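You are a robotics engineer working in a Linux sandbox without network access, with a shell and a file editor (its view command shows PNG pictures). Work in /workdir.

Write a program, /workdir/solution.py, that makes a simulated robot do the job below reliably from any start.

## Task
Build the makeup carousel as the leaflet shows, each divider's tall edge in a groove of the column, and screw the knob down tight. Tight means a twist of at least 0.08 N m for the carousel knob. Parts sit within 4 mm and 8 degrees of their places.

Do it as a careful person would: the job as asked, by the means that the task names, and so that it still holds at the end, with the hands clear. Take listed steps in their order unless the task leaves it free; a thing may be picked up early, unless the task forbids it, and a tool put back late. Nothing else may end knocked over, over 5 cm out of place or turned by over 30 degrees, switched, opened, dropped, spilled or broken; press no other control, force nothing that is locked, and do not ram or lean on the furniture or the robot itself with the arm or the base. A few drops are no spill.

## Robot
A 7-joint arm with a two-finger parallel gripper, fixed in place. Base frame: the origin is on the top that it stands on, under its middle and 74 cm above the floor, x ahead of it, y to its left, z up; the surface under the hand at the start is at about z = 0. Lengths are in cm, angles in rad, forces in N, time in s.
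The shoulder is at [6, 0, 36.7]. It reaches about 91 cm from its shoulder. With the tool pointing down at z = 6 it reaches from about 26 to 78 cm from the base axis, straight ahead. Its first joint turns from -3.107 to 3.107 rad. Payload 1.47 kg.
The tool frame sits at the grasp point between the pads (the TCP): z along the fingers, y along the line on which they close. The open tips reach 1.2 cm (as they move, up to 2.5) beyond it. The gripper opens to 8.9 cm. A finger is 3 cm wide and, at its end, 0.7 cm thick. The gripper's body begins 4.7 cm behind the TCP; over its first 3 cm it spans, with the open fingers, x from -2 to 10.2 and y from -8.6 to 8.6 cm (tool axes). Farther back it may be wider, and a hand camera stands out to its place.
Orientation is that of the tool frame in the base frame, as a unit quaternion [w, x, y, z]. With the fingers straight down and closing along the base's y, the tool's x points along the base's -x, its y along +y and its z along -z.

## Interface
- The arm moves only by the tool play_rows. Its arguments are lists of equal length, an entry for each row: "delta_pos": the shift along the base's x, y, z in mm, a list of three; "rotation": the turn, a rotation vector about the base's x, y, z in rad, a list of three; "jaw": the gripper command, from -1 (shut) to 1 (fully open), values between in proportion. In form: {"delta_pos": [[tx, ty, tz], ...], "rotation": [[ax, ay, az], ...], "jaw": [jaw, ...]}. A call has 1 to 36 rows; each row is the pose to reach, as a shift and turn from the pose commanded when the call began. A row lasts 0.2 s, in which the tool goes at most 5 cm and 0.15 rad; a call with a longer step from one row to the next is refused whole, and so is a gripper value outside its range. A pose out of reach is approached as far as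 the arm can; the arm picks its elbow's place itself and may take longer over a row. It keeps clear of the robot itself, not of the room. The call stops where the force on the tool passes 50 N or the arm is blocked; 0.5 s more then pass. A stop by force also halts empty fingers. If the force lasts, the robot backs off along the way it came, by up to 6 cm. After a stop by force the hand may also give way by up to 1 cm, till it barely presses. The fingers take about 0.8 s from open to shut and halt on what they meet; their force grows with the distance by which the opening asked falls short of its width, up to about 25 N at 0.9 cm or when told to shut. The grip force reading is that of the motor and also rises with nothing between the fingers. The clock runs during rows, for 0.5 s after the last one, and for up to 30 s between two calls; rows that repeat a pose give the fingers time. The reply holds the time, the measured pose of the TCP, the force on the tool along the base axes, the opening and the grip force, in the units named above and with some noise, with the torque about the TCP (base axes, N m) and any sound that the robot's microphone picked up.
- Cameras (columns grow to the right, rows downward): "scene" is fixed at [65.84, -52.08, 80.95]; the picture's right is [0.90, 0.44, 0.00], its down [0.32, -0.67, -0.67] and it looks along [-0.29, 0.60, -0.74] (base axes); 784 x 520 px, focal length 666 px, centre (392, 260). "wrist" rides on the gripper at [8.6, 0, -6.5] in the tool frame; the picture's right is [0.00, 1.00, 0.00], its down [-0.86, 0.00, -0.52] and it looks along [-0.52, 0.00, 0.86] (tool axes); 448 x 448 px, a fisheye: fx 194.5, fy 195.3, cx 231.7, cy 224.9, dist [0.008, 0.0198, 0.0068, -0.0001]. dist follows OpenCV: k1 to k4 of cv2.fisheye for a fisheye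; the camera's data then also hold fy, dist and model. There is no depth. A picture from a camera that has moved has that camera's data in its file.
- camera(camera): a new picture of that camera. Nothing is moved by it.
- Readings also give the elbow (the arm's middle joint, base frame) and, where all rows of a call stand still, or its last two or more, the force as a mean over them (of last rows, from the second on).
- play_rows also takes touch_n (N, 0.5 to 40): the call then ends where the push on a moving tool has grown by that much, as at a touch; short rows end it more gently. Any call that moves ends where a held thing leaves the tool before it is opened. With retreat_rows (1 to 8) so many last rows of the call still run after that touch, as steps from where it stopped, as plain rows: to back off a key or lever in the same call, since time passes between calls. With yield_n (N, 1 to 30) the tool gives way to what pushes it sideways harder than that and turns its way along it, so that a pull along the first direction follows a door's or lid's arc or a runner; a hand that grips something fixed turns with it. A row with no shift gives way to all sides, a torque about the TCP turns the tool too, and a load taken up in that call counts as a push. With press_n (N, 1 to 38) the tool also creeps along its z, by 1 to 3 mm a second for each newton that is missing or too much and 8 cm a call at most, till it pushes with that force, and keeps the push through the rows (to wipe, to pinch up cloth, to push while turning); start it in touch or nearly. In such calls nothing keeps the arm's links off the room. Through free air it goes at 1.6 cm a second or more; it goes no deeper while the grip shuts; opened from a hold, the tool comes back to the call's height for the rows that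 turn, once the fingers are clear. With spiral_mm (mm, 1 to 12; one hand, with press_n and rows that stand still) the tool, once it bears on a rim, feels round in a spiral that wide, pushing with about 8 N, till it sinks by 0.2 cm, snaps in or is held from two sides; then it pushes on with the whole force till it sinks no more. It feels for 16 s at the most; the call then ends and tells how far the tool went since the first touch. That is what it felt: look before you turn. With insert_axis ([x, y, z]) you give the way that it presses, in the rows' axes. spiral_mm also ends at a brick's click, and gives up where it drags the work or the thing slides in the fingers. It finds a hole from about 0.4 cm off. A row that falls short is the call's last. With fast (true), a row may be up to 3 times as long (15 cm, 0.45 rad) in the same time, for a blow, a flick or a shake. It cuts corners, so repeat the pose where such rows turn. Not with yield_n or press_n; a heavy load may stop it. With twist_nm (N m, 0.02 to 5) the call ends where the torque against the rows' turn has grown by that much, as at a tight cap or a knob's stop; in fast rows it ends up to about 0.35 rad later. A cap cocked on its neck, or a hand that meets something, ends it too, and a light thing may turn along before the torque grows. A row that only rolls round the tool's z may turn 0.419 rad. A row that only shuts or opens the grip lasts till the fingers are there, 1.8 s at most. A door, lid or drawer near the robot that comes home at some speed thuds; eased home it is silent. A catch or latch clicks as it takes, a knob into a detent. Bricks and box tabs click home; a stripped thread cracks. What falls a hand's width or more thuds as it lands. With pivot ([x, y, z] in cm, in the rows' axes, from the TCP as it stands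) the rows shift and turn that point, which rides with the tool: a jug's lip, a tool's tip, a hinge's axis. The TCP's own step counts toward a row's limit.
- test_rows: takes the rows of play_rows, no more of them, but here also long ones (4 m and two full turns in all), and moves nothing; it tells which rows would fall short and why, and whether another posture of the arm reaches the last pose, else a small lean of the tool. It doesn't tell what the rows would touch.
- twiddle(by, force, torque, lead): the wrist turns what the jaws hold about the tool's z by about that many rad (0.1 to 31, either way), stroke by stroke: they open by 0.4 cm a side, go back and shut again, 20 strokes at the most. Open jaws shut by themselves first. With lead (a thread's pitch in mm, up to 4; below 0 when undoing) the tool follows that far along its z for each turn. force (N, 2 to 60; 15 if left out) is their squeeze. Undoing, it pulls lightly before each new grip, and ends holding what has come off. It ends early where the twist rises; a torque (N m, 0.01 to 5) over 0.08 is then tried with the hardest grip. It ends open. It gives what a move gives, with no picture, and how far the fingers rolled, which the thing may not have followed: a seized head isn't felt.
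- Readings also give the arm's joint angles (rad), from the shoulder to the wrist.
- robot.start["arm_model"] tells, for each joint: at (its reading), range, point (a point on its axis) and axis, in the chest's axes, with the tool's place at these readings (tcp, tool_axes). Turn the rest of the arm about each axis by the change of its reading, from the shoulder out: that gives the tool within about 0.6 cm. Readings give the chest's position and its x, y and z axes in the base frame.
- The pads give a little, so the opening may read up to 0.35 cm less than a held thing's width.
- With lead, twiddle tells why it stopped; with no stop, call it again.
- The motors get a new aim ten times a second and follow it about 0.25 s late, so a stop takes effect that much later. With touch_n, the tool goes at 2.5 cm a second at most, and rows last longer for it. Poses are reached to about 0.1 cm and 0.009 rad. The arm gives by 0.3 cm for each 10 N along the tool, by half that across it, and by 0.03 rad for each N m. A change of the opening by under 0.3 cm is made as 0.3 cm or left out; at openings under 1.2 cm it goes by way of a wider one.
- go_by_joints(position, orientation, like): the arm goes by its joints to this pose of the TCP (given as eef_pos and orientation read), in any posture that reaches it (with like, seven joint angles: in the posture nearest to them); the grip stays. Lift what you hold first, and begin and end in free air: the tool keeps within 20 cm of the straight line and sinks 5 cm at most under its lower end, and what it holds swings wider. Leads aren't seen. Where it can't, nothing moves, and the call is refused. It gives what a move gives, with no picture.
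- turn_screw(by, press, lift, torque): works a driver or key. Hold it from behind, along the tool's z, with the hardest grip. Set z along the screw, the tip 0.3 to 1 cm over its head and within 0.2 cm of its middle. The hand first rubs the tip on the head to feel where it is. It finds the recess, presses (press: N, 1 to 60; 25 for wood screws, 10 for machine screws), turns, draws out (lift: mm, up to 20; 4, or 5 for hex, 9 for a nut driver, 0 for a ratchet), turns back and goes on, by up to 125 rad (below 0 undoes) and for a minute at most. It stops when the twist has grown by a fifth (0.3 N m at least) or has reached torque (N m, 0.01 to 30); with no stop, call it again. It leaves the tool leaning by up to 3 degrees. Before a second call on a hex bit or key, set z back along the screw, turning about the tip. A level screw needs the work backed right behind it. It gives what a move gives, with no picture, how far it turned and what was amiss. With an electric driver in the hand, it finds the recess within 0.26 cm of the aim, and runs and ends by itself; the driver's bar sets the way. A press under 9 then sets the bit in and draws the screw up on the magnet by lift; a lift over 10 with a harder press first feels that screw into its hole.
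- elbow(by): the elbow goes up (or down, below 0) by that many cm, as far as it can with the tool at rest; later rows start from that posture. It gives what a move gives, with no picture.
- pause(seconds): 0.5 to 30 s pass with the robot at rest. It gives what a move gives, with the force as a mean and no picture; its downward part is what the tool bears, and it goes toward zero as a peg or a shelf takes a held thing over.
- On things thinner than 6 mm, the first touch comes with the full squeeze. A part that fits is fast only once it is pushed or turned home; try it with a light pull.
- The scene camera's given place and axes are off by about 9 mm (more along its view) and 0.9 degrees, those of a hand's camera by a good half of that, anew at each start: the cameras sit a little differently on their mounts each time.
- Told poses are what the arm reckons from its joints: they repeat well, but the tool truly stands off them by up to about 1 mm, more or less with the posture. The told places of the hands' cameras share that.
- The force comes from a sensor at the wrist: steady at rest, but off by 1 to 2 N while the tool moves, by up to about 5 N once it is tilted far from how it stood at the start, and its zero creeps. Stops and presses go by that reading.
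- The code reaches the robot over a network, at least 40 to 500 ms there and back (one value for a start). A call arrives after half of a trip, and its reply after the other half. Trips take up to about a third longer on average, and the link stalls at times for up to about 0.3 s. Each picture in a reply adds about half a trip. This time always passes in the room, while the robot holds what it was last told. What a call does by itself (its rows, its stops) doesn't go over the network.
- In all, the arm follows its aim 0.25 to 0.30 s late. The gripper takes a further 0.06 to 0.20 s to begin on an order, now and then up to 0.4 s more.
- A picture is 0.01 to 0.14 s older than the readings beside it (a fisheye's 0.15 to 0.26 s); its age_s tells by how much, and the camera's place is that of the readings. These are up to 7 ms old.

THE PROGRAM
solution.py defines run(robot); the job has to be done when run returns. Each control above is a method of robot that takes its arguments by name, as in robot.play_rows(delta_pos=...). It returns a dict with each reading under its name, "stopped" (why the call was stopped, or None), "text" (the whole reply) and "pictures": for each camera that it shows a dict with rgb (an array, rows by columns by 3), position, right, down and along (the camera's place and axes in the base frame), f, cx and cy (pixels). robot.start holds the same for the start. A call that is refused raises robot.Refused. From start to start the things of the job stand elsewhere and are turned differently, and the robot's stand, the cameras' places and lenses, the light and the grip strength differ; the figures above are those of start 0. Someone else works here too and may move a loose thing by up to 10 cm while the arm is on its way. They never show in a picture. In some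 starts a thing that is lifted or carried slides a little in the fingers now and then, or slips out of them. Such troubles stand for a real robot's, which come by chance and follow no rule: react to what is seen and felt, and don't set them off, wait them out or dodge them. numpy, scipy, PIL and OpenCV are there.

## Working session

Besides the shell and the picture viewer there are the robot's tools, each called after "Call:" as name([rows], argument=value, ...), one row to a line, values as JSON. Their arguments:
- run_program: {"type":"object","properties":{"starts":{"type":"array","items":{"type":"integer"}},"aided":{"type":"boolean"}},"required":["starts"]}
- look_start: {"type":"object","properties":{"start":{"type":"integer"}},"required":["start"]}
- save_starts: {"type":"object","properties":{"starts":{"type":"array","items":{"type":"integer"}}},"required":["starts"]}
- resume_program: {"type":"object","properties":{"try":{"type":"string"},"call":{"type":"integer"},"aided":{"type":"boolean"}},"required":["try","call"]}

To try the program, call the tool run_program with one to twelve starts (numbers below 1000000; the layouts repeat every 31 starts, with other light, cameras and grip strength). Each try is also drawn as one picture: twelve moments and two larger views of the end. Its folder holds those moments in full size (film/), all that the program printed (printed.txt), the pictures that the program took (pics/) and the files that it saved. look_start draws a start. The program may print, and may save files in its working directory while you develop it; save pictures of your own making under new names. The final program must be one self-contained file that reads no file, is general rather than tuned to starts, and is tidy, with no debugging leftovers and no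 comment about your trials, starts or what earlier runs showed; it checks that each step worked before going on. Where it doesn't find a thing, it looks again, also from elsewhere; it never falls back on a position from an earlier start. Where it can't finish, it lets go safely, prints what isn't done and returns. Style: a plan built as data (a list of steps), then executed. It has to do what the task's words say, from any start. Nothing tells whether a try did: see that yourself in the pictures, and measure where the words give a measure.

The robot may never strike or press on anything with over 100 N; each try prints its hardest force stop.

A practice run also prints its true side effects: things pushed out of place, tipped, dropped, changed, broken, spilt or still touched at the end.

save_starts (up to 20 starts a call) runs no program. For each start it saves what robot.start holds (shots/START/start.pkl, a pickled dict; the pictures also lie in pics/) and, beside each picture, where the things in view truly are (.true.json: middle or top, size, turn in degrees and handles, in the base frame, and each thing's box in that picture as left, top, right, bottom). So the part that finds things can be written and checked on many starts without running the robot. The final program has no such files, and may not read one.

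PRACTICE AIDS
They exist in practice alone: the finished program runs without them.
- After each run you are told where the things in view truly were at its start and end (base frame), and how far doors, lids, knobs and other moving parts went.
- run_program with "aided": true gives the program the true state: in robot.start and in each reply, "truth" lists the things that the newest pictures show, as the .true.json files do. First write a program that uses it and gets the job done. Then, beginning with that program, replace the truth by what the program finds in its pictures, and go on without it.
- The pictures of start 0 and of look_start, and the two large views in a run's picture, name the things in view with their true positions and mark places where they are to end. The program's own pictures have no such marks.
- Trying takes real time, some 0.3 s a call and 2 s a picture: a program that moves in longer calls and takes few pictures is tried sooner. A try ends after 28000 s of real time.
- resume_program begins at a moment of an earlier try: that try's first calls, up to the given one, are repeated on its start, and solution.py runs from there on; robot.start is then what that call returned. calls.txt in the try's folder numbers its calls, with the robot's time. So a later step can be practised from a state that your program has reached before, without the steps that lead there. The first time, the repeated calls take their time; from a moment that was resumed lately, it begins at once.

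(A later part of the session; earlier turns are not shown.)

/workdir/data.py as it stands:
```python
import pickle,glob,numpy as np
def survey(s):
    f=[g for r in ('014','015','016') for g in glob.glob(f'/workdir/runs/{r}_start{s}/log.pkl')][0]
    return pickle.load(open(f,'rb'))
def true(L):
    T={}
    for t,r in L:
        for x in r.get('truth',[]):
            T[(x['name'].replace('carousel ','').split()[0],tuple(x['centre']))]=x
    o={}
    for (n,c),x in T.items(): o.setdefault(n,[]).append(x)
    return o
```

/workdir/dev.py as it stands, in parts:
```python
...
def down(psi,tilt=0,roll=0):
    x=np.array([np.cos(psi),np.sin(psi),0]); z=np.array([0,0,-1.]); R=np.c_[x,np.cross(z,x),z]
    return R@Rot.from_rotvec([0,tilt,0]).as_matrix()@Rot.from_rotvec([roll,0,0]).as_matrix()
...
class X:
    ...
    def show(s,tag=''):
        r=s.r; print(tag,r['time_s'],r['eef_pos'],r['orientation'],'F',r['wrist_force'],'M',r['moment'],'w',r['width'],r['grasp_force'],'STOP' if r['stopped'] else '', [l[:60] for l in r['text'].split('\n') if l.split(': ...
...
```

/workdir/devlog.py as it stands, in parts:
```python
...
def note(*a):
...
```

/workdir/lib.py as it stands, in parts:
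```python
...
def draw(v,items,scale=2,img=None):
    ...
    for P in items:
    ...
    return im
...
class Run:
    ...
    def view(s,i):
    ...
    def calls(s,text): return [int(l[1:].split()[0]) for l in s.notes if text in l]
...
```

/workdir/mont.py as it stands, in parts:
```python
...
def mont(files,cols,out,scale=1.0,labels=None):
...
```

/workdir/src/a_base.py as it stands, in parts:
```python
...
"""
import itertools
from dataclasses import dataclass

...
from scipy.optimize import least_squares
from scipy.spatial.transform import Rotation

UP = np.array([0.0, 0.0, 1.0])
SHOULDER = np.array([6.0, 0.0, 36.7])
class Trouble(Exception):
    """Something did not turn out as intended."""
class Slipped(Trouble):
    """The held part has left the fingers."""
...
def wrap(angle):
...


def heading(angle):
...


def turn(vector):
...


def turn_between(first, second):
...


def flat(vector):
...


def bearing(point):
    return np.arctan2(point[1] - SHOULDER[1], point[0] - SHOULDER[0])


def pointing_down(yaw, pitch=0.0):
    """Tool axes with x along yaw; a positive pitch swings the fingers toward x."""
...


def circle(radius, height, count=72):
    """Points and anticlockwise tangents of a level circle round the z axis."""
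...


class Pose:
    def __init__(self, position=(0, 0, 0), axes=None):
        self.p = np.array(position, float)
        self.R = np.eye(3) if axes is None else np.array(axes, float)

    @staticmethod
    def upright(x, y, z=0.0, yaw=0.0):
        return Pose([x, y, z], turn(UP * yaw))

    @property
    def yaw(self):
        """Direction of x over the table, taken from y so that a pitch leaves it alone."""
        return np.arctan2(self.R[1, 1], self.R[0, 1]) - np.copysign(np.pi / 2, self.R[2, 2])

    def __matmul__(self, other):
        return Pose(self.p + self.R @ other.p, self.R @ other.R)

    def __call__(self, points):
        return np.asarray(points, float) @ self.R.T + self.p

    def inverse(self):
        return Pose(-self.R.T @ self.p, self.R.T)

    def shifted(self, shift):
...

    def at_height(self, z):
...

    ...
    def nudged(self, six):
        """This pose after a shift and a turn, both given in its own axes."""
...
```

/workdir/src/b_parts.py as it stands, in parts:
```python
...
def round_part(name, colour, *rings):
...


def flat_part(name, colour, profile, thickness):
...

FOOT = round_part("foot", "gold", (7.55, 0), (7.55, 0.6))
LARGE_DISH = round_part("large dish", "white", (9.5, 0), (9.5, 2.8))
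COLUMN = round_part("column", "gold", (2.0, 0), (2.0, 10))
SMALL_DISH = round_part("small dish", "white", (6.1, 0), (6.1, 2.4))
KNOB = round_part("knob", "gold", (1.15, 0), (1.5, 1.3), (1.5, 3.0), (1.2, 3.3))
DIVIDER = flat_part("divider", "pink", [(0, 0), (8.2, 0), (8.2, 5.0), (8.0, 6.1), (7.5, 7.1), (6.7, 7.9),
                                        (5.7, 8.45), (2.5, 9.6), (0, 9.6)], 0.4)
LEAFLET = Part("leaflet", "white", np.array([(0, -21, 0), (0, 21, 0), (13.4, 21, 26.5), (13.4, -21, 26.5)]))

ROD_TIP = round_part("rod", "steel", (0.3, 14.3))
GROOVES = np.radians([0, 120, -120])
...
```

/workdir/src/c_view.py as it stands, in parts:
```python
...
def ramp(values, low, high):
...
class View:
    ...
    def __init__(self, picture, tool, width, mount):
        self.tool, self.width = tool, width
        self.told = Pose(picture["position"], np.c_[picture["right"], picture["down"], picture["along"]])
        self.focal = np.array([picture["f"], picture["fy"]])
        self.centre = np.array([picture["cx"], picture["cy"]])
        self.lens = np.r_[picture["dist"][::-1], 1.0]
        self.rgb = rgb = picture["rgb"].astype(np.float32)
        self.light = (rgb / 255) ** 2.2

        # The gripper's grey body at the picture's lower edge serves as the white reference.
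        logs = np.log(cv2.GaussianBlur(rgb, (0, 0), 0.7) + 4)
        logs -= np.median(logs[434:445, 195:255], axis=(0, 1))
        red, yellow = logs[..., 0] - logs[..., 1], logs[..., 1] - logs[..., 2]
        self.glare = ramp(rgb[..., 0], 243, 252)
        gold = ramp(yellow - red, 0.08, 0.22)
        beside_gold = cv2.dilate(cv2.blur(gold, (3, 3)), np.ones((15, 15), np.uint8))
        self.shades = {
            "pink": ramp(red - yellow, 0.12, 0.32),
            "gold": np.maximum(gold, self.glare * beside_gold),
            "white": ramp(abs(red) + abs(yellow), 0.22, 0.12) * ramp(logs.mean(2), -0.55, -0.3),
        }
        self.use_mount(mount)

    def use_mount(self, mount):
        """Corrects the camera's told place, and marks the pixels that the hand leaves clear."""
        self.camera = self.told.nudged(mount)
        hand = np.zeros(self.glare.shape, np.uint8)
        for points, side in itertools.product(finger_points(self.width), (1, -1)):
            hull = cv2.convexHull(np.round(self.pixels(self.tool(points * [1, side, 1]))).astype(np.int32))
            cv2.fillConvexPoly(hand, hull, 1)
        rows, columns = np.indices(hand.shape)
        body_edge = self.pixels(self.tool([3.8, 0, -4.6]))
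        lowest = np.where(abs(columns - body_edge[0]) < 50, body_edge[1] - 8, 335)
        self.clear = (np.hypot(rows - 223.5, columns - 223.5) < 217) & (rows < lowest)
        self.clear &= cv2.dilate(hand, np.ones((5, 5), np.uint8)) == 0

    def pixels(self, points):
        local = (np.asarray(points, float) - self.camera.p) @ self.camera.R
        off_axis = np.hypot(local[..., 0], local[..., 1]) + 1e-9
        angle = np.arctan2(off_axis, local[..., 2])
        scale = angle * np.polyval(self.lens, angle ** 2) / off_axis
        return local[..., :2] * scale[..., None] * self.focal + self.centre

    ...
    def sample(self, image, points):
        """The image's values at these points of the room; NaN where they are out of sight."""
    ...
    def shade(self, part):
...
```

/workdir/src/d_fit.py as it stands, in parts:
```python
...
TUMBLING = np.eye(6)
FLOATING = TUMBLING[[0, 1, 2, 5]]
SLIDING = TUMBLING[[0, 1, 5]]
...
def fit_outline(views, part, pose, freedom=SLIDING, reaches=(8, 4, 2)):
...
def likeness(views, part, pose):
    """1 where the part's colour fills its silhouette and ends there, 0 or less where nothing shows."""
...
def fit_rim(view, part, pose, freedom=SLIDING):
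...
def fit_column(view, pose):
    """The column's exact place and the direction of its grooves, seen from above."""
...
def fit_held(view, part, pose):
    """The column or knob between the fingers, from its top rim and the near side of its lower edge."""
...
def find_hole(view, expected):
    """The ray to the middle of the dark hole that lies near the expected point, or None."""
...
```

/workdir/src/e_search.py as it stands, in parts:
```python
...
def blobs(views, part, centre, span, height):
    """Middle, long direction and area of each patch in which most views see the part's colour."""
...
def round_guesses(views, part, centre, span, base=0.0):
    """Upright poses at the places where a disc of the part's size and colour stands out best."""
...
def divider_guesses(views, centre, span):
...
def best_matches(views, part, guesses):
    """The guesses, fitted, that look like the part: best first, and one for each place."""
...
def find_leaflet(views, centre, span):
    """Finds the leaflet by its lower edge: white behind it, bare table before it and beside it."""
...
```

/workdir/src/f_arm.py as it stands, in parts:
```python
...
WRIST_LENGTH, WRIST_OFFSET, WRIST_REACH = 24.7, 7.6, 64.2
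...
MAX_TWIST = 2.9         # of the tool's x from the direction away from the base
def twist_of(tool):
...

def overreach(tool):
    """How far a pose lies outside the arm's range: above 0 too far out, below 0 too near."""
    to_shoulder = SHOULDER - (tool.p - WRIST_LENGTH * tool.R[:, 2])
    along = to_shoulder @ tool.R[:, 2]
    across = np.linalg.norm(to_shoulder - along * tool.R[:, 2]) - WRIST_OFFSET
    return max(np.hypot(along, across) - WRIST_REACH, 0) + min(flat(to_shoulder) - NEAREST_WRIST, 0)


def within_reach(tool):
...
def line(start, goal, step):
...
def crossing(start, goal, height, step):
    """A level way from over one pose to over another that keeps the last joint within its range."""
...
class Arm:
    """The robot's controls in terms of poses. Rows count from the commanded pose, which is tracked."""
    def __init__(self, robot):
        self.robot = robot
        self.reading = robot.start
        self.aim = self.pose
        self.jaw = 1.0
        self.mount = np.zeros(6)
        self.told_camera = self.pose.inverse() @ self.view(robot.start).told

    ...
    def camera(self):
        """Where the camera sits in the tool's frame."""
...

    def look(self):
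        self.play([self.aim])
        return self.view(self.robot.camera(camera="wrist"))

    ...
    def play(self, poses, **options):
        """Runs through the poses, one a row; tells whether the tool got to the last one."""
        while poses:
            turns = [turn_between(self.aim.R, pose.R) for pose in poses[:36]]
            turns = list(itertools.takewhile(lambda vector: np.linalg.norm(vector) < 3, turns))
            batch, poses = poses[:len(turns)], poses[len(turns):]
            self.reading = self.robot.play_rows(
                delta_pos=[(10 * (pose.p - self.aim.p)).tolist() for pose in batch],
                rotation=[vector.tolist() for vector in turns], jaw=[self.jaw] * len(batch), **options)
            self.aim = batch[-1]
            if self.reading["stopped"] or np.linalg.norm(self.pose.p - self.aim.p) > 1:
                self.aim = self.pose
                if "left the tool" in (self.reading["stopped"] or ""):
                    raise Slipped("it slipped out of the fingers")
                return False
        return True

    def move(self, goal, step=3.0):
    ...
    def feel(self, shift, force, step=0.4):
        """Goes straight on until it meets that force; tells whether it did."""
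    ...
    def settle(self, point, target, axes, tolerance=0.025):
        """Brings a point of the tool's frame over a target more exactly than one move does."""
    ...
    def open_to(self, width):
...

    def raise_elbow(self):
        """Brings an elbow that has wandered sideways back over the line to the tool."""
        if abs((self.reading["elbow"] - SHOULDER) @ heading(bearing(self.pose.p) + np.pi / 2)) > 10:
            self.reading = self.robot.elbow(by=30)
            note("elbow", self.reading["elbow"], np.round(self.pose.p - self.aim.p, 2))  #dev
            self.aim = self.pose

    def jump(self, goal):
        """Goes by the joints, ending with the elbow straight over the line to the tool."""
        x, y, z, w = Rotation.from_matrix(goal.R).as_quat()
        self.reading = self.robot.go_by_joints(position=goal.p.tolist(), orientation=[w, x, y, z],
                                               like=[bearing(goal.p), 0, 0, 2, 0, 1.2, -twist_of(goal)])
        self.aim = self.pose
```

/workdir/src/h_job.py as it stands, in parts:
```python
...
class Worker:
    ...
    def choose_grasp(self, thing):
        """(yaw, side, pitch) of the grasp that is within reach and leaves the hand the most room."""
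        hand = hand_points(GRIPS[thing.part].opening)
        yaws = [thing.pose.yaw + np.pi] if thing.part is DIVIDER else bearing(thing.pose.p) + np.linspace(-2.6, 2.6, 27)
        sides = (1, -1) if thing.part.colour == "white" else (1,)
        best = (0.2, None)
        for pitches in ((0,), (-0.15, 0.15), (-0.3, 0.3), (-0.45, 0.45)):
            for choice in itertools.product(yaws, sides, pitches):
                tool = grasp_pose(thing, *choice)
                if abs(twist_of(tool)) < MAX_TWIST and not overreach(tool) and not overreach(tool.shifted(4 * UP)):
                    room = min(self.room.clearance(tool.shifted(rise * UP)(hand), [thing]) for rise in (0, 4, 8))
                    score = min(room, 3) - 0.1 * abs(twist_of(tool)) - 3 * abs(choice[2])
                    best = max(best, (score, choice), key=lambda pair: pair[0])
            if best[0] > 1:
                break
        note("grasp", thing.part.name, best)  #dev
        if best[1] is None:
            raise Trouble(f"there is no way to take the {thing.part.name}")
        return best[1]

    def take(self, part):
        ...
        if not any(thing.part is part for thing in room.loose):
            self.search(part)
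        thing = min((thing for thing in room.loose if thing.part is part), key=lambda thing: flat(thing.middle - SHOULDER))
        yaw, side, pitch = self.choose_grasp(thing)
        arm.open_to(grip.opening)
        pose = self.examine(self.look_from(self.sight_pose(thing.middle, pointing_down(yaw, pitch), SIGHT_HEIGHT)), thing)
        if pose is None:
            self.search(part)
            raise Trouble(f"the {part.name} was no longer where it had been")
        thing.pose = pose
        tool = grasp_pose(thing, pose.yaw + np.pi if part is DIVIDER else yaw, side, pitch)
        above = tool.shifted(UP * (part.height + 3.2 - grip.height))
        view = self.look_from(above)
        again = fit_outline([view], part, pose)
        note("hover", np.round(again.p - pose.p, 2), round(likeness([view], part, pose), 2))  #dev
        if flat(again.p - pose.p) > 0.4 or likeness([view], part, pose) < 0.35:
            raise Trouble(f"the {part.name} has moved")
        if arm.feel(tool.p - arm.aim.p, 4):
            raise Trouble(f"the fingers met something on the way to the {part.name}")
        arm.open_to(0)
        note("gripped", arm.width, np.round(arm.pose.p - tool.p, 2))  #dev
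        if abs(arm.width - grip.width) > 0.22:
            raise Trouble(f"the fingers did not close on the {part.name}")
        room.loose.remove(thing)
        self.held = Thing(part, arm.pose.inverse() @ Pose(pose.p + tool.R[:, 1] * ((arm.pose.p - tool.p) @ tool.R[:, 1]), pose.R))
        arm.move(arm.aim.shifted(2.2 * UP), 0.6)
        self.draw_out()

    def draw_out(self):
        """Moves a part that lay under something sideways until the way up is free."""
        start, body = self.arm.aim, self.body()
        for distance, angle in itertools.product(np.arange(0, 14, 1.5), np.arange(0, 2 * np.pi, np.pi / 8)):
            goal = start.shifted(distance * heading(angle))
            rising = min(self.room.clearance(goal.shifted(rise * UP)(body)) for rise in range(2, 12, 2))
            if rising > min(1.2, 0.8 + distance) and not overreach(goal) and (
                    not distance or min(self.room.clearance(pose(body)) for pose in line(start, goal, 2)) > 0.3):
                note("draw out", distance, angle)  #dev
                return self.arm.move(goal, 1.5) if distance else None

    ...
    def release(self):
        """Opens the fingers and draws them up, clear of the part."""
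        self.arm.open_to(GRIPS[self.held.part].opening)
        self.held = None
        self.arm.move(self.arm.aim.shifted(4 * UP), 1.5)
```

View /workdir/start0/pics/000_scene.png

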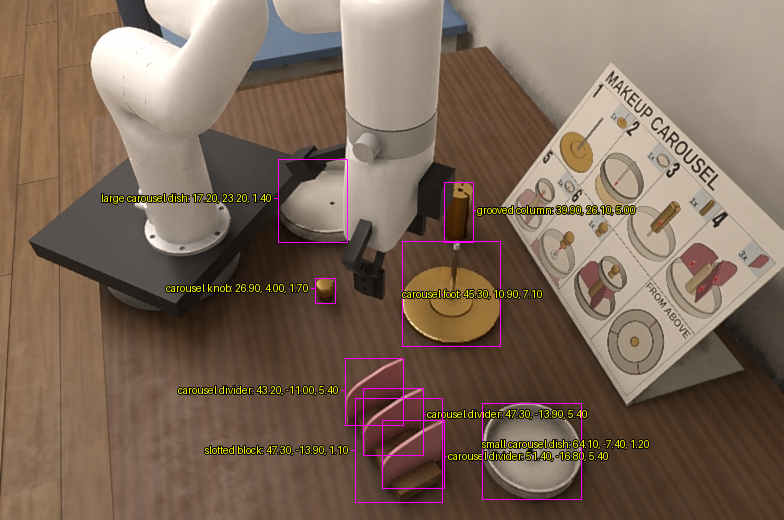

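```bash
cd /workdir && cat t13.py; grep -h "TRUEHELD" runs/020_*/notes.txt | grep -v dish | cut -c1-110 | head -90
```

```text
from lib import *
import dev
M=pickle.load(open('tmp/mounts.pkl','rb')); ims=[]
V=views(survey(30),('survey','shut'),M[30])
for t,r in dev.load(12):
    if t in('top','over') and 'pictures' in r: V.append(View(r['pictures']['wrist'],toolof(r['last']),r['last']['width'],np.load('tmp/fix0.npy')))
for v in V[:9]:
    im=v.rgb.astype(np.uint8)[...,::-1].copy(); c,_=cv2.findContours(v.clear.astype(np.uint8),cv2.RETR_LIST,cv2.CHAIN_APPROX_NONE); cv2.drawContours(im,c,-1,(0,255,0),1); ims.append(im)
mont(ims,3,'tmp/m.png',1.2)
[85 t174 p18] TRUEHELD column [-0.11  0.01  0.6 ] h 10.1 tilt 1 w 3.96
[88 t177 p19] TRUEHELD column [-0.08 -0.07 -0.03] h 10.1 tilt 1 w 3.96
[137 t258 p22] TRUEHELD divider [ 0.13 -0.09  0.05] h 9.6 tilt 0 w 0.4
[140 t261 p23] TRUEHELD divider [ 0.1  -0.06 -0.02] h 9.6 tilt 0 w 0.4
[165 t322 p26] TRUEHELD divider [0.04 0.05 0.58] h 9.7 tilt 1 w 0.4
[168 t325 p27] TRUEHELD divider [-0.04  0.05 -0.04] h 9.6 tilt 0 w 0.4
[233 t450 p39] TRUEHELD divider [ 0.17  0.09 -0.04] h 9.7 tilt 0 w 0.4
[236 t453 p40] TRUEHELD divider [0.17 0.09 0.01] h 9.6 tilt 0 w 0.4
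[286 t550 p47] TRUEHELD knob [-0.11 -0.11  0.05] h 3.3 tilt 0 w 2.92
[290 t555 p48] TRUEHELD knob [-0.07 -0.02 -0.01] h 3.3 tilt 0 w 2.92
[87 t158 p18] TRUEHELD column [ 0.05 -0.04 -0.07] h 10.1 tilt 0 w 4.01
[90 t162 p19] TRUEHELD column [ 0.12 -0.05  0.02] h 10.0 tilt 0 w 4.01
[132 t220 p22] TRUEHELD divider [ 0.13 -0.06  0.01] h 9.6 tilt 0 w 0.41
[135 t222 p23] TRUEHELD divider [ 0.14 -0.08  0.01] h 9.6 tilt 0 w 0.41
[162 t271 p26] TRUEHELD divider [0.16 0.04 0.06] h 9.7 tilt 0 w 0.41
[165 t274 p27] TRUEHELD divider [0.16 0.09 0.05] h 9.6 tilt 0 w 0.41
[192 t325 p30] TRUEHELD divider [-0.04  0.07  0.07] h 9.6 tilt 0 w 0.41
[195 t328 p31] TRUEHELD divider [-0.02  0.13  0.05] h 9.7 tilt 0 w 0.41
[251 t427 p38] TRUEHELD knob [-0.07  0.   -0.01] h 3.3 tilt 0 w 2.95
[254 t430 p39] TRUEHELD knob [-0.06 -0.14  0.02] h 3.4 tilt 0 w 2.95
[82 t166 p18] TRUEHELD column [-0.02 -0.11  0.48] h 10.0 tilt 0 w 3.91
[85 t170 p19] TRUEHELD column [ 0.   -0.05 -0.04] h 10.1 tilt 0 w 3.91
[132 t245 p22] TRUEHELD divider [ 0.12 -0.09  2.12] h 9.6 tilt 1 w 0.41
[135 t248 p23] TRUEHELD divider [ 0.   -0.14  0.01] h 9.6 tilt 1 w 0.41
[79 t159 p18] TRUEHELD column [ 0.39 -0.07  0.21] h 10.2 tilt 2 w 3.96
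[82 t162 p19] TRUEHELD column [-0.02  0.02 -0.  ] h 10.2 tilt 2 w 3.96
[180 t293 p22] TRUEHELD divider [ 0.15 -0.02 -0.01] h 9.6 tilt 1 w 0.41
[183 t296 p23] TRUEHELD divider [ 0.13 -0.03 -0.04] h 9.7 tilt 0 w 0.41
[216 t363 p26] TRUEHELD divider [-0.03 -0.11 -0.05] h 9.6 tilt 1 w 0.41
[219 t366 p27] TRUEHELD divider [ 0.06 -0.08 -0.05] h 9.6 tilt 1 w 0.41
[246 t423 p30] TRUEHELD divider [ 0.08 -0.    0.06] h 9.6 tilt 1 w 0.41
[249 t425 p31] TRUEHELD divider [0.07 0.03 0.03] h 9.6 tilt 1 w 0.41
[298 t520 p38] TRUEHELD knob [-0.    0.02  0.08] h 3.3 tilt 1 w 2.93
[302 t525 p39] TRUEHELD knob [0.01 0.01 0.07] h 3.4 tilt 1 w 2.93
[86 t190 p18] TRUEHELD column [-0.09 -0.05 -0.06] h 10.1 tilt 0 w 3.96
[89 t194 p19] TRUEHELD column [-0.08 -0.07  0.04] h 10.1 tilt 0 w 3.96
[137 t274 p22] TRUEHELD divider [-0.06 -0.04 -0.  ] h 9.6 tilt 0 w 0.4
[140 t277 p23] TRUEHELD divider [-0.09 -0.05 -0.  ] h 9.6 tilt 0 w 0.4
[163 t328 p26] TRUEHELD divider [0.24 0.06 0.06] h 9.7 tilt 0 w 0.4
[166 t332 p27] TRUEHELD divider [ 0.27 -0.03  0.01] h 9.6 tilt 0 w 0.4
[192 t391 p30] TRUEHELD divider [ 0.02  0.06 -0.04] h 9.6 tilt 0 w 0.4
[195 t395 p31] TRUEHELD divider [-0.01  0.04 -0.04] h 9.7 tilt 0 w 0.4
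[250 t509 p38] TRUEHELD knob [ 0.02 -0.04  0.02] h 3.3 tilt 0 w 2.95
[78 t160 p18] TRUEHELD column [-0.01  0.04 -0.02] h 10.0 tilt 0 w 3.96
[81 t164 p19] TRUEHELD column [0.   0.   0.04] h 10.1 tilt 0 w 3.96
[125 t230 p22] TRUEHELD divider [ 0.03 -0.01 -0.  ] h 9.6 tilt 0 w 0.41
[128 t232 p23] TRUEHELD divider [-0.04  0.01 -0.04] h 9.6 tilt 0 w 0.41
[151 t279 p26] TRUEHELD divider [ 0.05  0.03 -0.  ] h 9.6 tilt 0 w 0.41
[154 t282 p27] TRUEHELD divider [ 0.01  0.02 -0.01] h 9.6 tilt 0 w 0.41
[176 t333 p30] TRUEHELD divider [ 0.14 -0.02  2.33] h 9.7 tilt 1 w 0.41
[179 t335 p31] TRUEHELD divider [ 0.   -0.1   0.01] h 9.7 tilt 1 w 0.41
[244 t451 p38] TRUEHELD knob [-0.06  0.01 -0.01] h 3.3 tilt 0 w 2.96
[248 t455 p39] TRUEHELD knob [-0.01  0.    0.06] h 3.3 tilt 0 w 2.96
[88 t168 p18] TRUEHELD column [-0.04 -0.01 -0.01] h 10.0 tilt 0 w 3.96
[91 t171 p19] TRUEHELD column [-0.04 -0.02  0.02] h 10.0 tilt 0 w 3.96
[140 t236 p22] TRUEHELD divider [-0.    0.08  0.04] h 9.7 tilt 0 w 0.4
[143 t238 p23] TRUEHELD divider [ 0.03  0.04 -0.01] h 9.6 tilt 0 w 0.4
[169 t287 p26] TRUEHELD divider [ 0.01 -0.06 -0.01] h 9.6 tilt 0 w 0.4
[172 t289 p27] TRUEHELD divider [-0.01 -0.03 -0.03] h 9.6 tilt 0 w 0.4
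[196 t338 p30] TRUEHELD divider [ 0.17 -0.02 -0.05] h 9.6 tilt 0 w 0.4
[199 t341 p31] TRUEHELD divider [ 0.13  0.02 -0.01] h 9.6 tilt 0 w 0.4
[251 t434 p38] TRUEHELD knob [0.07 0.04 0.02] h 3.3 tilt 0 w 3.0
[254 t437 p39] TRUEHELD knob [ 0.07  0.03 -0.05] h 3.3 tilt 0 w 3.0
[86 t160 p18] TRUEHELD column [0.   0.01 0.03] h 10.0 tilt 0 w 3.97
[90 t164 p19] TRUEHELD column [-0.04  0.03 -0.02] h 10.0 tilt 0 w 3.97
[134 t226 p22] TRUEHELD divider [-0.01 -0.02 -0.01] h 9.7 tilt 0 w 0.4
[137 t229 p23] TRUEHELD divider [-0.06 -0.01  0.01] h 9.6 tilt 0 w 0.4
[161 t274 p26] TRUEHELD divider [ 0.05  0.04 -0.01] h 9.6 tilt 0 w 0.4
[164 t277 p27] TRUEHELD divider [ 0.09  0.05 -0.01] h 9.7 tilt 0 w 0.4
[194 t332 p30] TRUEHELD divider [ 0.02 -0.02  0.01] h 9.7 tilt 0 w 0.4
[197 t335 p31] TRUEHELD divider [0.02 0.03 0.  ] h 9.6 tilt 0 w 0.4
[246 t420 p38] TRUEHELD knob [-0.06  0.08 -0.02] h 3.3 tilt 0 w 3.0
```

```bash
cd /workdir && cat > t.py <<'E'
from lib import *
ims=[]
for s in (1,10,3,4,5,7,9):
    R=Run(f'020_start{s}')
    for i in R.calls('TRUEHELD knob')[:2]:
        v=R.view(i); nominal=v.tool@Pose([0,0,3.7],np.diag([1,-1,-1.]))
        P,share=fit_held(v,KNOB,nominal)
        print(s,i,np.round((P.p-nominal.p)@v.tool.R,2),round(share,2))
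        u=v.pixels(nominal([0,0,2])).astype(int)
        im=draw(v,[nominal(circle(1.2,3.3,24)[0]),nominal(circle(1.15,0,24)[0])],4)
        ims.append(im[4*(u[1]-45):4*(u[1]+45),4*(u[0]-40):4*(u[0]+40)])
mont(ims[:12],4,'tmp/m.png',1)
E
python t.py
```

```text
1 286 [0.01 0.02 0.14] 0.88
1 290 [-0.06  0.03  0.21] 0.96
10 251 [-0.37  0.04  0.4 ] 0.9
10 254 [-0.61  0.03  0.59] 0.86
4 250 [-0.12  0.01  0.36] 0.91
5 244 [-0.04  0.03  0.27] 0.9
5 248 [0.01 0.03 0.25] 1.0
7 251 [-0.04  0.02  0.01] 0.98
7 254 [ 0.02  0.   -0.03] 0.97
9 246 [0.32 0.02 0.16] 0.95
```

View /workdir/tmp/m.png

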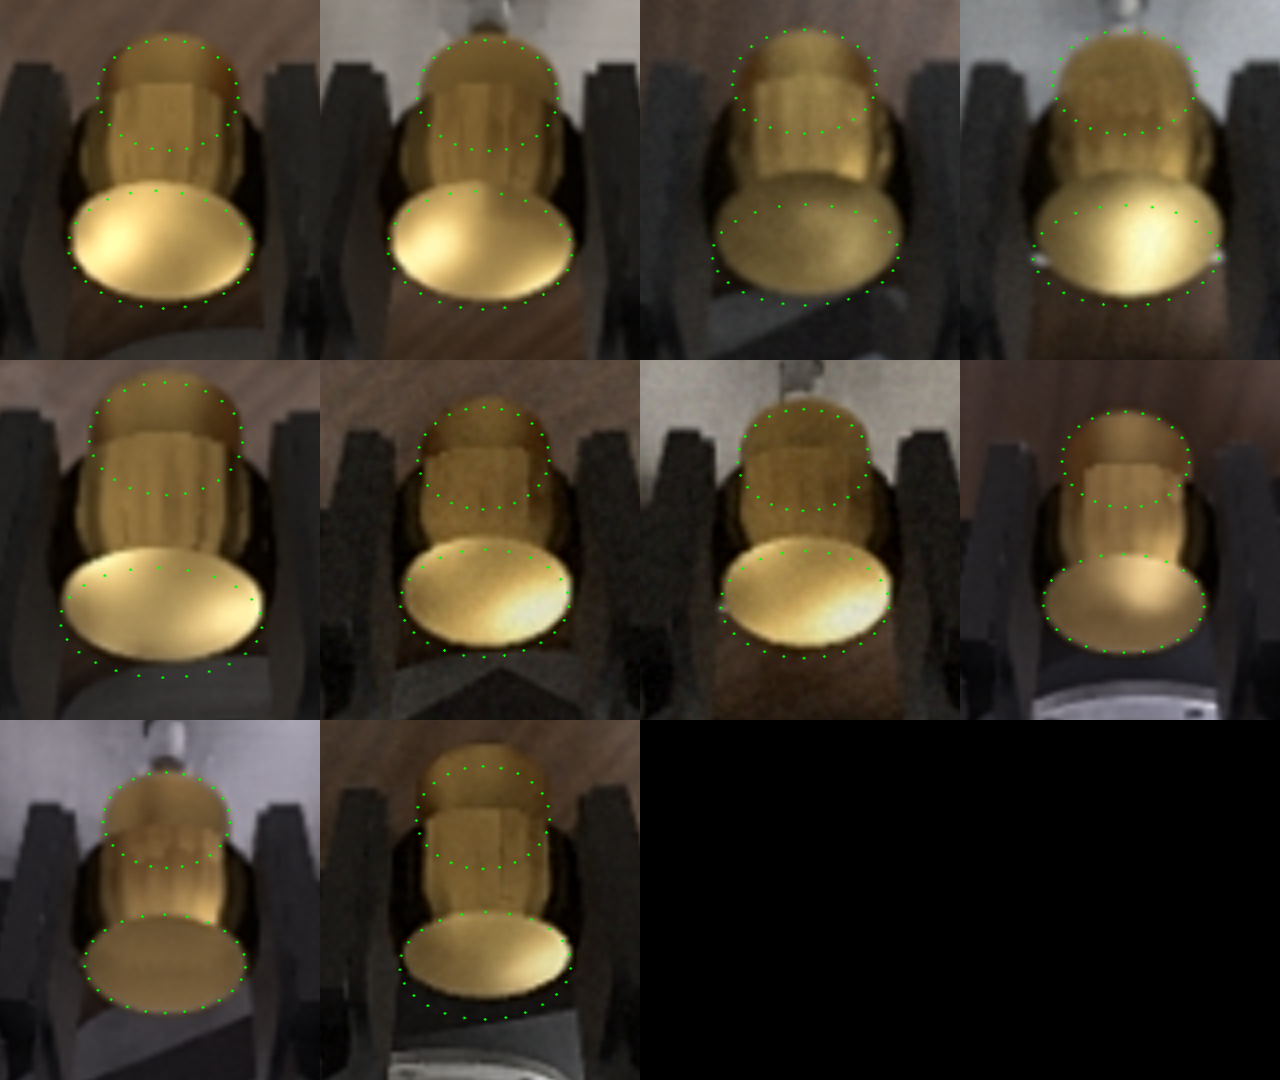

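```bash
cd /workdir && grep "grasp knob" runs/020_*/notes.txt | cut -c1-150; cat > t.py <<'E'
from lib import *
for s in (1,10,3,4,5,7,9,12):
    R=Run(f'020_start{s}')
    for i in R.calls('TRUEHELD knob')[:2]:
        v=R.view(i); z=v.tool.R[:,2]
        nominal=Pose(v.tool([0,0,1.4])-2.3*UP)
        P,share=fit_held(v,KNOB,nominal)
        print(s,i,np.round(z,2),np.round((P.p-nominal.p)@v.tool.R,2),round(share,2))
E
python t.py
```

```text
runs/020_start1/notes.txt:[271 t525 p44] grasp knob ((3.0), ((-0.6950542432402396), 1, 0))
runs/020_start10/notes.txt:[236 t401 p35] grasp knob ((2.55), ((-0.6022608634132284), 1, 0.15))
runs/020_start12/notes.txt:[283 t491 p35] grasp knob ((1.3977015089335811), ((-0.9427486776125927), 1, 0))
runs/020_start4/notes.txt:[234 t474 p35] grasp knob ((2.745806980253995), ((-2.554376422025192), 1, 0))
runs/020_start5/notes.txt:[229 t422 p35] grasp knob ((2.8232336465804617), ((0.9794564464230409), 1, 0))
runs/020_start7/notes.txt:[236 t409 p35] grasp knob ((3.0), ((-0.49298837216742475), 1, 0))
runs/020_start9/notes.txt:[231 t397 p35] grasp knob ((2.443604477789683), ((-1.031898802523016), 1, -0.15))
1 286 [-0.  0. -1.] [-0.03  0.02  0.17] 0.92
1 290 [-0.  0. -1.] [-0.1   0.02  0.25] 1.0
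10 251 [ 0.11 -0.1  -0.99] [0.06 0.04 0.19] 0.96
10 254 [ 0.11 -0.1  -0.99] [-0.24  0.03  0.43] 0.98
4 250 [ 0. -0. -1.] [-0.13  0.01  0.37] 0.91
5 244 [ 0.  0. -1.] [0.03 0.03 0.21] 0.85
5 248 [ 0. -0. -1.] [0.09 0.03 0.18] 0.98
7 251 [-0.01 -0.   -1.  ] [-0.07  0.02  0.04] 0.98
7 254 [-0.01 -0.   -1.  ] [-0.01  0.   -0.  ] 0.98
9 246 [-0.15  0.05 -0.99] [-0.08  0.02  0.41] 0.95
12 298 [-0.  0. -1.] [ 0.01 -0.03  0.29] 0.94
12 302 [-0.  0. -1.] [ 0.01 -0.04  0.32] 1.0
```

```bash
cd /workdir
cat > t.py <<'E'
from lib import *
ims=[]
for s,k in ((1,1),(1,3),(11,0),(11,1),(5,4),(5,5),(10,1),(7,3),(4,3),(9,1),(12,1),(12,4)):
    R=Run(f'020_start{s}')
    i=R.calls('TRUEHELD divider')[k]
    v=R.view(i); nominal=v.tool@Pose([3.6,0,9.1],np.diag([-1,1,-1.]))
    u=v.pixels(nominal([0,0,5])).astype(int)
    im=draw(v,[nominal(DIVIDER.corners)],2)
    ims.append(im[2*(u[1]-90):2*(u[1]+170),2*(u[0]-55):2*(u[0]+55)])
mont(ims[:12],6,'tmp/m.png',1)
E
python t.py
```

```text
(no output)
```

View /workdir/tmp/m.png

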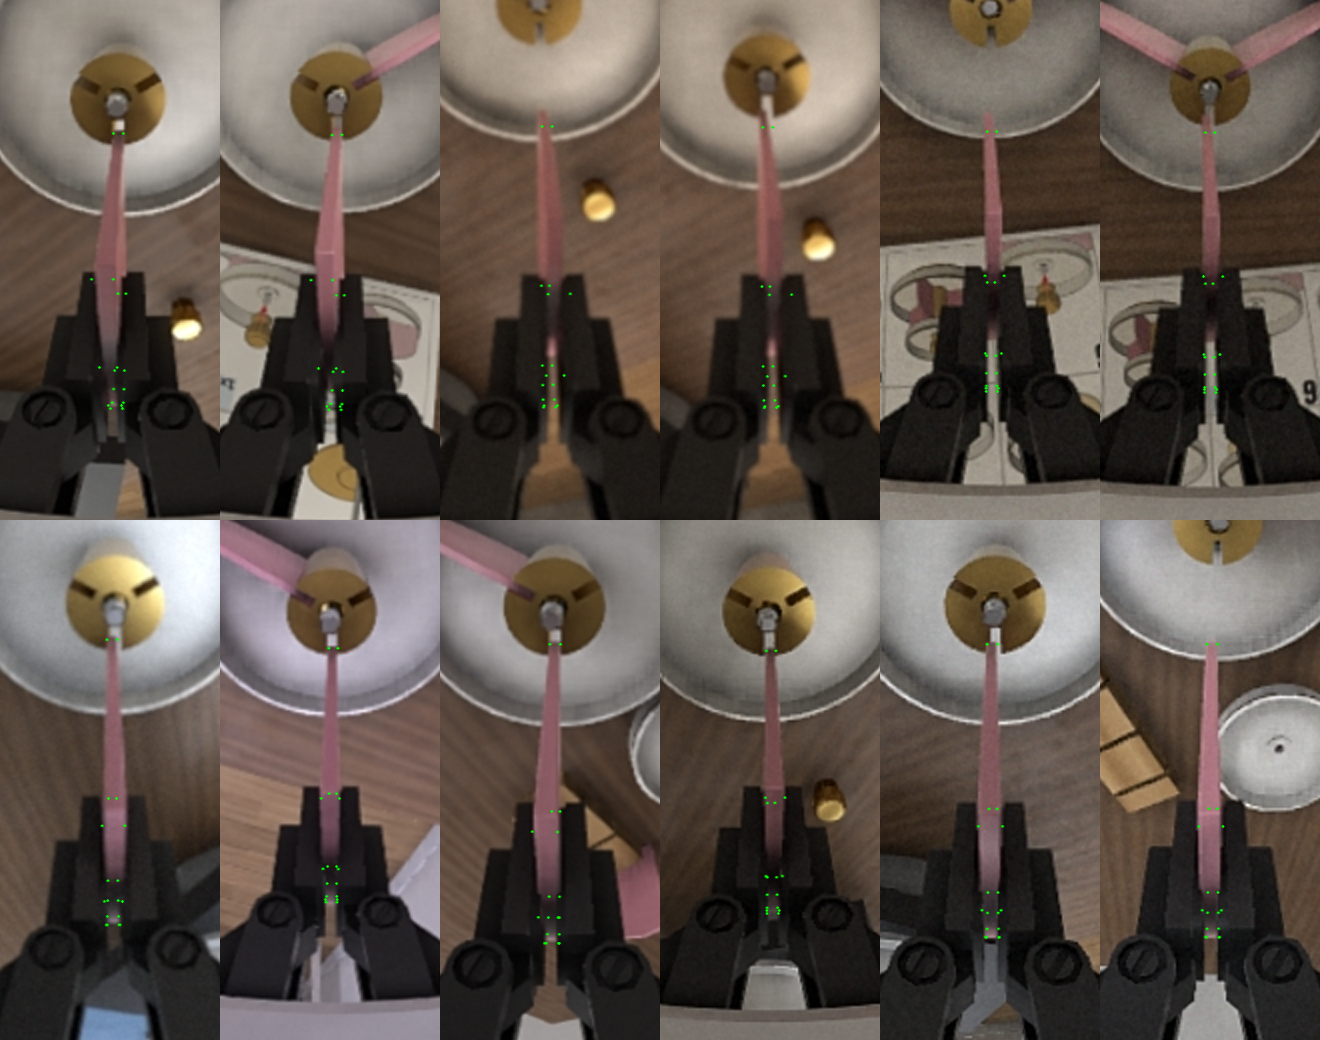

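```bash
cd /workdir && cp -r src tmp/src_ctx3 && python - <<'E'
import re
def sub(f,a,b,c=1):
    s=open(f).read(); assert a in s,(f,a); open(f,'w').write(s.replace(a,b,c))
sub('src/a_base.py','import itertools\n','import copy\nimport itertools\n')
sub('src/a_base.py','from scipy.spatial.transform','from scipy.spatial import ConvexHull\nfrom scipy.spatial.transform')
sub('src/a_base.py','''def bearing(point):''','''def unit(vector):
    return vector / np.linalg.norm(vector, axis=-1, keepdims=True)


def bearing(point):''')
s=open('src/b_parts.py').read()
s=s[:s.index('ROD_TIP =')]+'''BLOCK = flat_part("block", "gold", [(1.1, -0.6), (7.1, -0.6), (7.1, 1.6), (1.1, 1.6)], 5.0)   # round one divider
ROD_TIP = round_part("rod", "steel", (0.3, 14.3))
GROOVES = np.radians([0, 120, -120])
SLOT_FLOOR = 0.6        # of the block in which the dividers stand


def box_points(low, high, spacing=2.4):
    ticks = [np.linspace(a, b, 2 * int(np.ceil((b - a) / spacing / 2)) + 1) for a, b in zip(low, high)]
    return np.stack(np.meshgrid(*ticks), -1).reshape(-1, 3)


def finger_retreat(width):
    """How far the fingers draw back as they open."""
    return 1.25 * (width / 8.9) ** 3


def finger_points(width):
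    """The tip, the root and the links of one finger at that opening, in the tool's frame."""
    half, back = width / 2, finger_retreat(width)
    return [box_points([-1.5, half, 0.5 - back], [1.5, half + 0.7, 2.45 - back], 1.0),
            box_points([-1.5, half, -2.5 - back], [1.5, half + 1.5, 0.6 - back], 1.0),
            box_points([-1.8, half, -6], [1.8, max(half + 4.2, 5), -2.2 - back])]


def hand_points(width):
    """Points that fill the fingers, the gripper, the camera and the wrist, in the tool's frame."""
    finger = np.vstack(finger_points(width))
    return np.vstack([finger, finger * [1, -1, 1],
                      box_points([-3.5, -5.5, -13], [3.5, 5.5, -4.7]),
                      box_points([-5.5, -2.5, -13], [-3.5, 2.5, -8]),
                      box_points([4, -3, -11], [12, 3, -5.3]),
                      box_points([-4.5, -4.5, -25], [4.5, 4.5, -15])])
'''
s=s.replace('(13.4, -21, 26.5)]))\n\nBLOCK','(13.4, -21, 26.5)]))\nBLOCK')
open('src/b_parts.py','w').write(s)

sub('src/c_view.py','''        self.glare = ramp''','''        self.blush = red - yellow
        self.glare = ramp''')
sub('src/c_view.py','ramp(red - yellow, 0.12, 0.32)','ramp(self.blush, 0.12, 0.32)')
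s=open('src/c_view.py').read()
a=s.index('        hand = np.zeros(self.glare.shape'); b=s.index('    def pixels')
s=s[:a]+'''        rows, columns = np.indices(self.glare.shape)
        body_edge = self.pixels(self.tool([3.8, 0, -4.6]))
        lowest = np.where(abs(columns - body_edge[0]) < 50, body_edge[1] - 8, 335)
        self.clear = (np.hypot(rows - 223.5, columns - 223.5) < 217) & (rows < lowest)
        fingers = [self.tool(points * [1, side, 1]) for points in finger_points(self.width) for side in (1, -1)]
        self.clear = self.without(fingers).clear

    def without(self, bodies):
        """This view with the bodies, each given by points that span it, blanked out."""
        blank = np.zeros(self.clear.shape, np.uint8)
        for points in bodies:
            cv2.fillConvexPoly(blank, cv2.convexHull(np.round(self.pixels(points)).astype(np.int32)), 1)
        view = copy.copy(self)
        view.clear = self.clear & (cv2.dilate(blank, np.ones((5, 5), np.uint8)) == 0)
        return view

'''+s[b:]
open('src/c_view.py','w').write(s)

open('src/d_fit.py','a').write('''

def find_tip(view, pose):
    """The ray to the lower end of a held divider's tall edge, seen against the white dish, or None."""
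    across, along = np.arange(-0.9, 0.91, 0.03), np.arange(4, -5, -0.1)
    strip = np.nan_to_num(view.sample(view.blush, pose(np.stack(np.meshgrid([0], across, along), -1)[:, 0])).T)
    strip = np.clip(strip - np.percentile(strip, 20, axis=1, keepdims=True), 0, None)
    strength = ndimage.uniform_filter1d(strip, 13).max(1)
    end = np.argmin(np.convolve(strength, np.repeat([1, -1], 8), "valid")) + 8
    rows = slice(max(end - 35, 0), end - 4)
    if np.median(strength[rows]) < max(0.1, 2 * np.median(strength[end + 4:end + 14])):
        return None
    weights = np.clip(strip[rows] - 0.4 * strip[rows].max(1, keepdims=True), 1e-6, None)
    middle = np.polyfit(along[rows], weights @ across / weights.sum(1), 1)
    return unit(pose([0, np.polyval(middle, along[end]), along[end]]) - view.camera.p)
''')

open('src/e_search.py','a').write('''

def surface(part, count, random):
    """Points spread over a part's hull, and the hull's normals there."""
    hull = ConvexHull(part.corners)
    faces = part.corners[hull.simplices]
    areas = np.linalg.norm(np.cross(faces[:, 1] - faces[:, 0], faces[:, 2] - faces[:, 0]), axis=1)
    chosen = np.searchsorted(np.cumsum(areas), (np.arange(count) + 0.5) / count * areas.sum())
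    return np.einsum("nk,nkj->nj", random.dirichlet([1, 1, 1], count), faces[chosen]), hull.equations[chosen, :3]


def fallen_guesses(views, part, seeds, random):
    """Poses of any attitude, bred from the seed points, whose silhouettes cover the most of the part's colour."""
    points, normals = surface(part, 120, random)
    gains = [np.where(view.clear, view.shade(part) - 0.5, 0).astype(np.float32) for view in views]

    def cover(middles, axes):
        placed = (points - part.middle) @ axes.transpose(0, 2, 1) + middles[:, None]
        total = 0
        for view, gain in zip(views, gains):
            sights = placed - view.camera.p
            areas = abs((sights @ axes * normals).sum(2)) / np.linalg.norm(sights, axis=2) ** 3
            total += (cv2.remap(gain, view.pixels(placed).astype(np.float32), None, cv2.INTER_LINEAR) * areas).sum(1)
        return total

    def on_table(middles, axes):
        lowest = (axes[:, 2] @ (part.corners - part.middle).T).min(1) + middles[:, 2]
        return middles - np.outer(np.minimum(lowest, 0), UP)

    axes = turn(random.normal(0, 2, (len(seeds), 3)))
    middles = on_table(seeds, axes)
    scores = cover(middles, axes)
    for spread in np.geomspace(1, 0.08, 6):
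        for _ in range(25):
            tried_axes = turn(random.normal(0, 0.4 * spread, middles.shape)) @ axes
            tried = on_table(middles + random.normal(0, 0.8 * spread, middles.shape), tried_axes)
            tried_scores = cover(tried, tried_axes)
            better = tried_scores > scores
            middles[better], axes[better], scores[better] = tried[better], tried_axes[better], tried_scores[better]
        best = np.argsort(-scores)[:max(len(scores) // 2, 8)]
        middles, axes, scores = middles[best], axes[best], scores[best]
    return [Pose(middle - each @ part.middle, each) for middle, each in zip(middles, axes)]
''')

sub('src/f_arm.py','''def overreach(tool):
    """How far a pose lies outside the arm's range: above 0 too far out, below 0 too near."""
    to_shoulder = SHOULDER - (tool.p - WRIST_LENGTH * tool.R[:, 2])
''','''def wrist_of(tool):
    return tool([0, 0, -WRIST_LENGTH])


def overreach(tool):
    """How far a pose lies outside the arm's range: above 0 too far out, below 0 too near."""
    to_shoulder = SHOULDER - wrist_of(tool)
''')
s=open('src/f_arm.py').read()
a=s.index('    def raise_elbow'); b=s.index('    def jump')
s=s[:a]+s[b:]
s=s.replace('''    def look(self):''','''    @property
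    def elbow_swing(self):
        """How far the elbow has wandered sideways from the line to the wrist."""
        return abs((self.reading["elbow"] - SHOULDER) @ heading(bearing(wrist_of(self.pose)) + np.pi / 2))

    def look(self):''')
a=s.index('    def jump')
s=s[:a]+'''    def jump(self, goal):
        """Goes by the joints, ending with the elbow straight over the line to the wrist."""
        x, y, z, w = Rotation.from_matrix(goal.R).as_quat()
        posture = [bearing(wrist_of(goal)), 0, 0, 2, 0, 1.2, -twist_of(goal)]
        self.take_over(self.robot.go_by_joints(position=goal.p.tolist(), orientation=[w, x, y, z], like=posture))

    def twiddle(self, **options):
        """Turns what lies between the fingers; tells whether the twist rose to the torque asked for."""
        self.take_over(self.robot.twiddle(**options))
        self.jaw = float(np.clip(self.width / 4.45 - 1, -1, 1))
        return "twist" in (self.reading["stopped"] or "")

    def take_over(self, reading):
        """Goes on from where a call has left the tool."""
        self.reading = reading
        self.aim = self.pose
        if "left the tool" in (reading["stopped"] or ""):
            raise Slipped("it slipped out of the fingers")
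'''
s=s.replace('''                self.aim = self.pose
                if "left the tool" in (self.reading["stopped"] or ""):
                    raise Slipped("it slipped out of the fingers")
                return False''','''                self.take_over(self.reading)
                return False''')
open('src/f_arm.py','w').write(s)
E
cat > src/g_room.py <<'E'

# ---------------------------------------------------------------- what stands where

def outside(excess):
    return np.linalg.norm(np.maximum(excess, 0), axis=-1) + np.minimum(excess.max(-1), 0)


def box_gaps(points, low, high):
    return outside(np.maximum(low - points, points - high))


def cylinder_gaps(points, radius, height):
    return outside(np.c_[np.hypot(points[:, 0], points[:, 1]) - radius, abs(points[:, 2] - height / 2) - height / 2])


@dataclass(eq=False)
class Thing:
    part: Part
    pose: Pose

    @property
    def middle(self):
        return self.pose(self.part.middle)

    @property
    def corners(self):
        return self.pose(self.part.corners)

    @property
    def standing(self):
        return self.pose.R[2, 2] > 1 - 1e-9

    def gaps(self, points):
        """The distance of each point from this thing, below 0 inside it."""
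        local, part = self.pose.inverse()(points), self.part
        if not part.radius:
            return box_gaps(local, part.corners.min(0), part.corners.max(0))
        solid = cylinder_gaps(local, part.corners[:, 0].max(), part.height)
        if part.colour != "white":
            return solid
        return np.maximum(solid, -cylinder_gaps(local - 0.4 * UP, part.radius - 0.3, 20))


class Room:
    """The things that the hand has to keep clear of."""

    def __init__(self):
        self.leaflet = None
        self.foot = None
        self.block = []
        self.loose = []
        self.built = []     # with poses relative to the foot
        self.places = []    # where things have been seen to stand, so that there is table between them

    def carousel(self):
        return [Thing(FOOT, self.foot)] + [Thing(thing.part, self.foot @ thing.pose) for thing in self.built]

    def add(self, thing):
        self.loose.append(thing)
        self.places.append(thing.middle[:2])
        if thing.part is DIVIDER and thing.standing and thing.pose.p[2] > SLOT_FLOOR / 2:
            self.block.append(Thing(BLOCK, thing.pose))

    def fixture_gaps(self, points):
        """Distances from the robot's stand, the leaflet and the wall behind it."""
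        gaps = [box_gaps(points, [-14.3, -13.3, 6.8], [14.3, 22.3, 10.2]), cylinder_gaps(points - [6, 0, 0], 8, 45)]
        if self.leaflet is not None:
            behind, beside, height = self.leaflet.inverse()(points).T
            gaps += [outside(np.c_[0.45 * height - 0.89 * behind, abs(beside) - 21, height - 26.5]), 21 - behind]
        return np.min(gaps, axis=0)

    def gaps(self, points, without=()):
        """Distances from everything but the things named; FOOT stands for the whole carousel."""
        gaps = [self.fixture_gaps(points)]
        if self.foot is not None and FOOT not in without:
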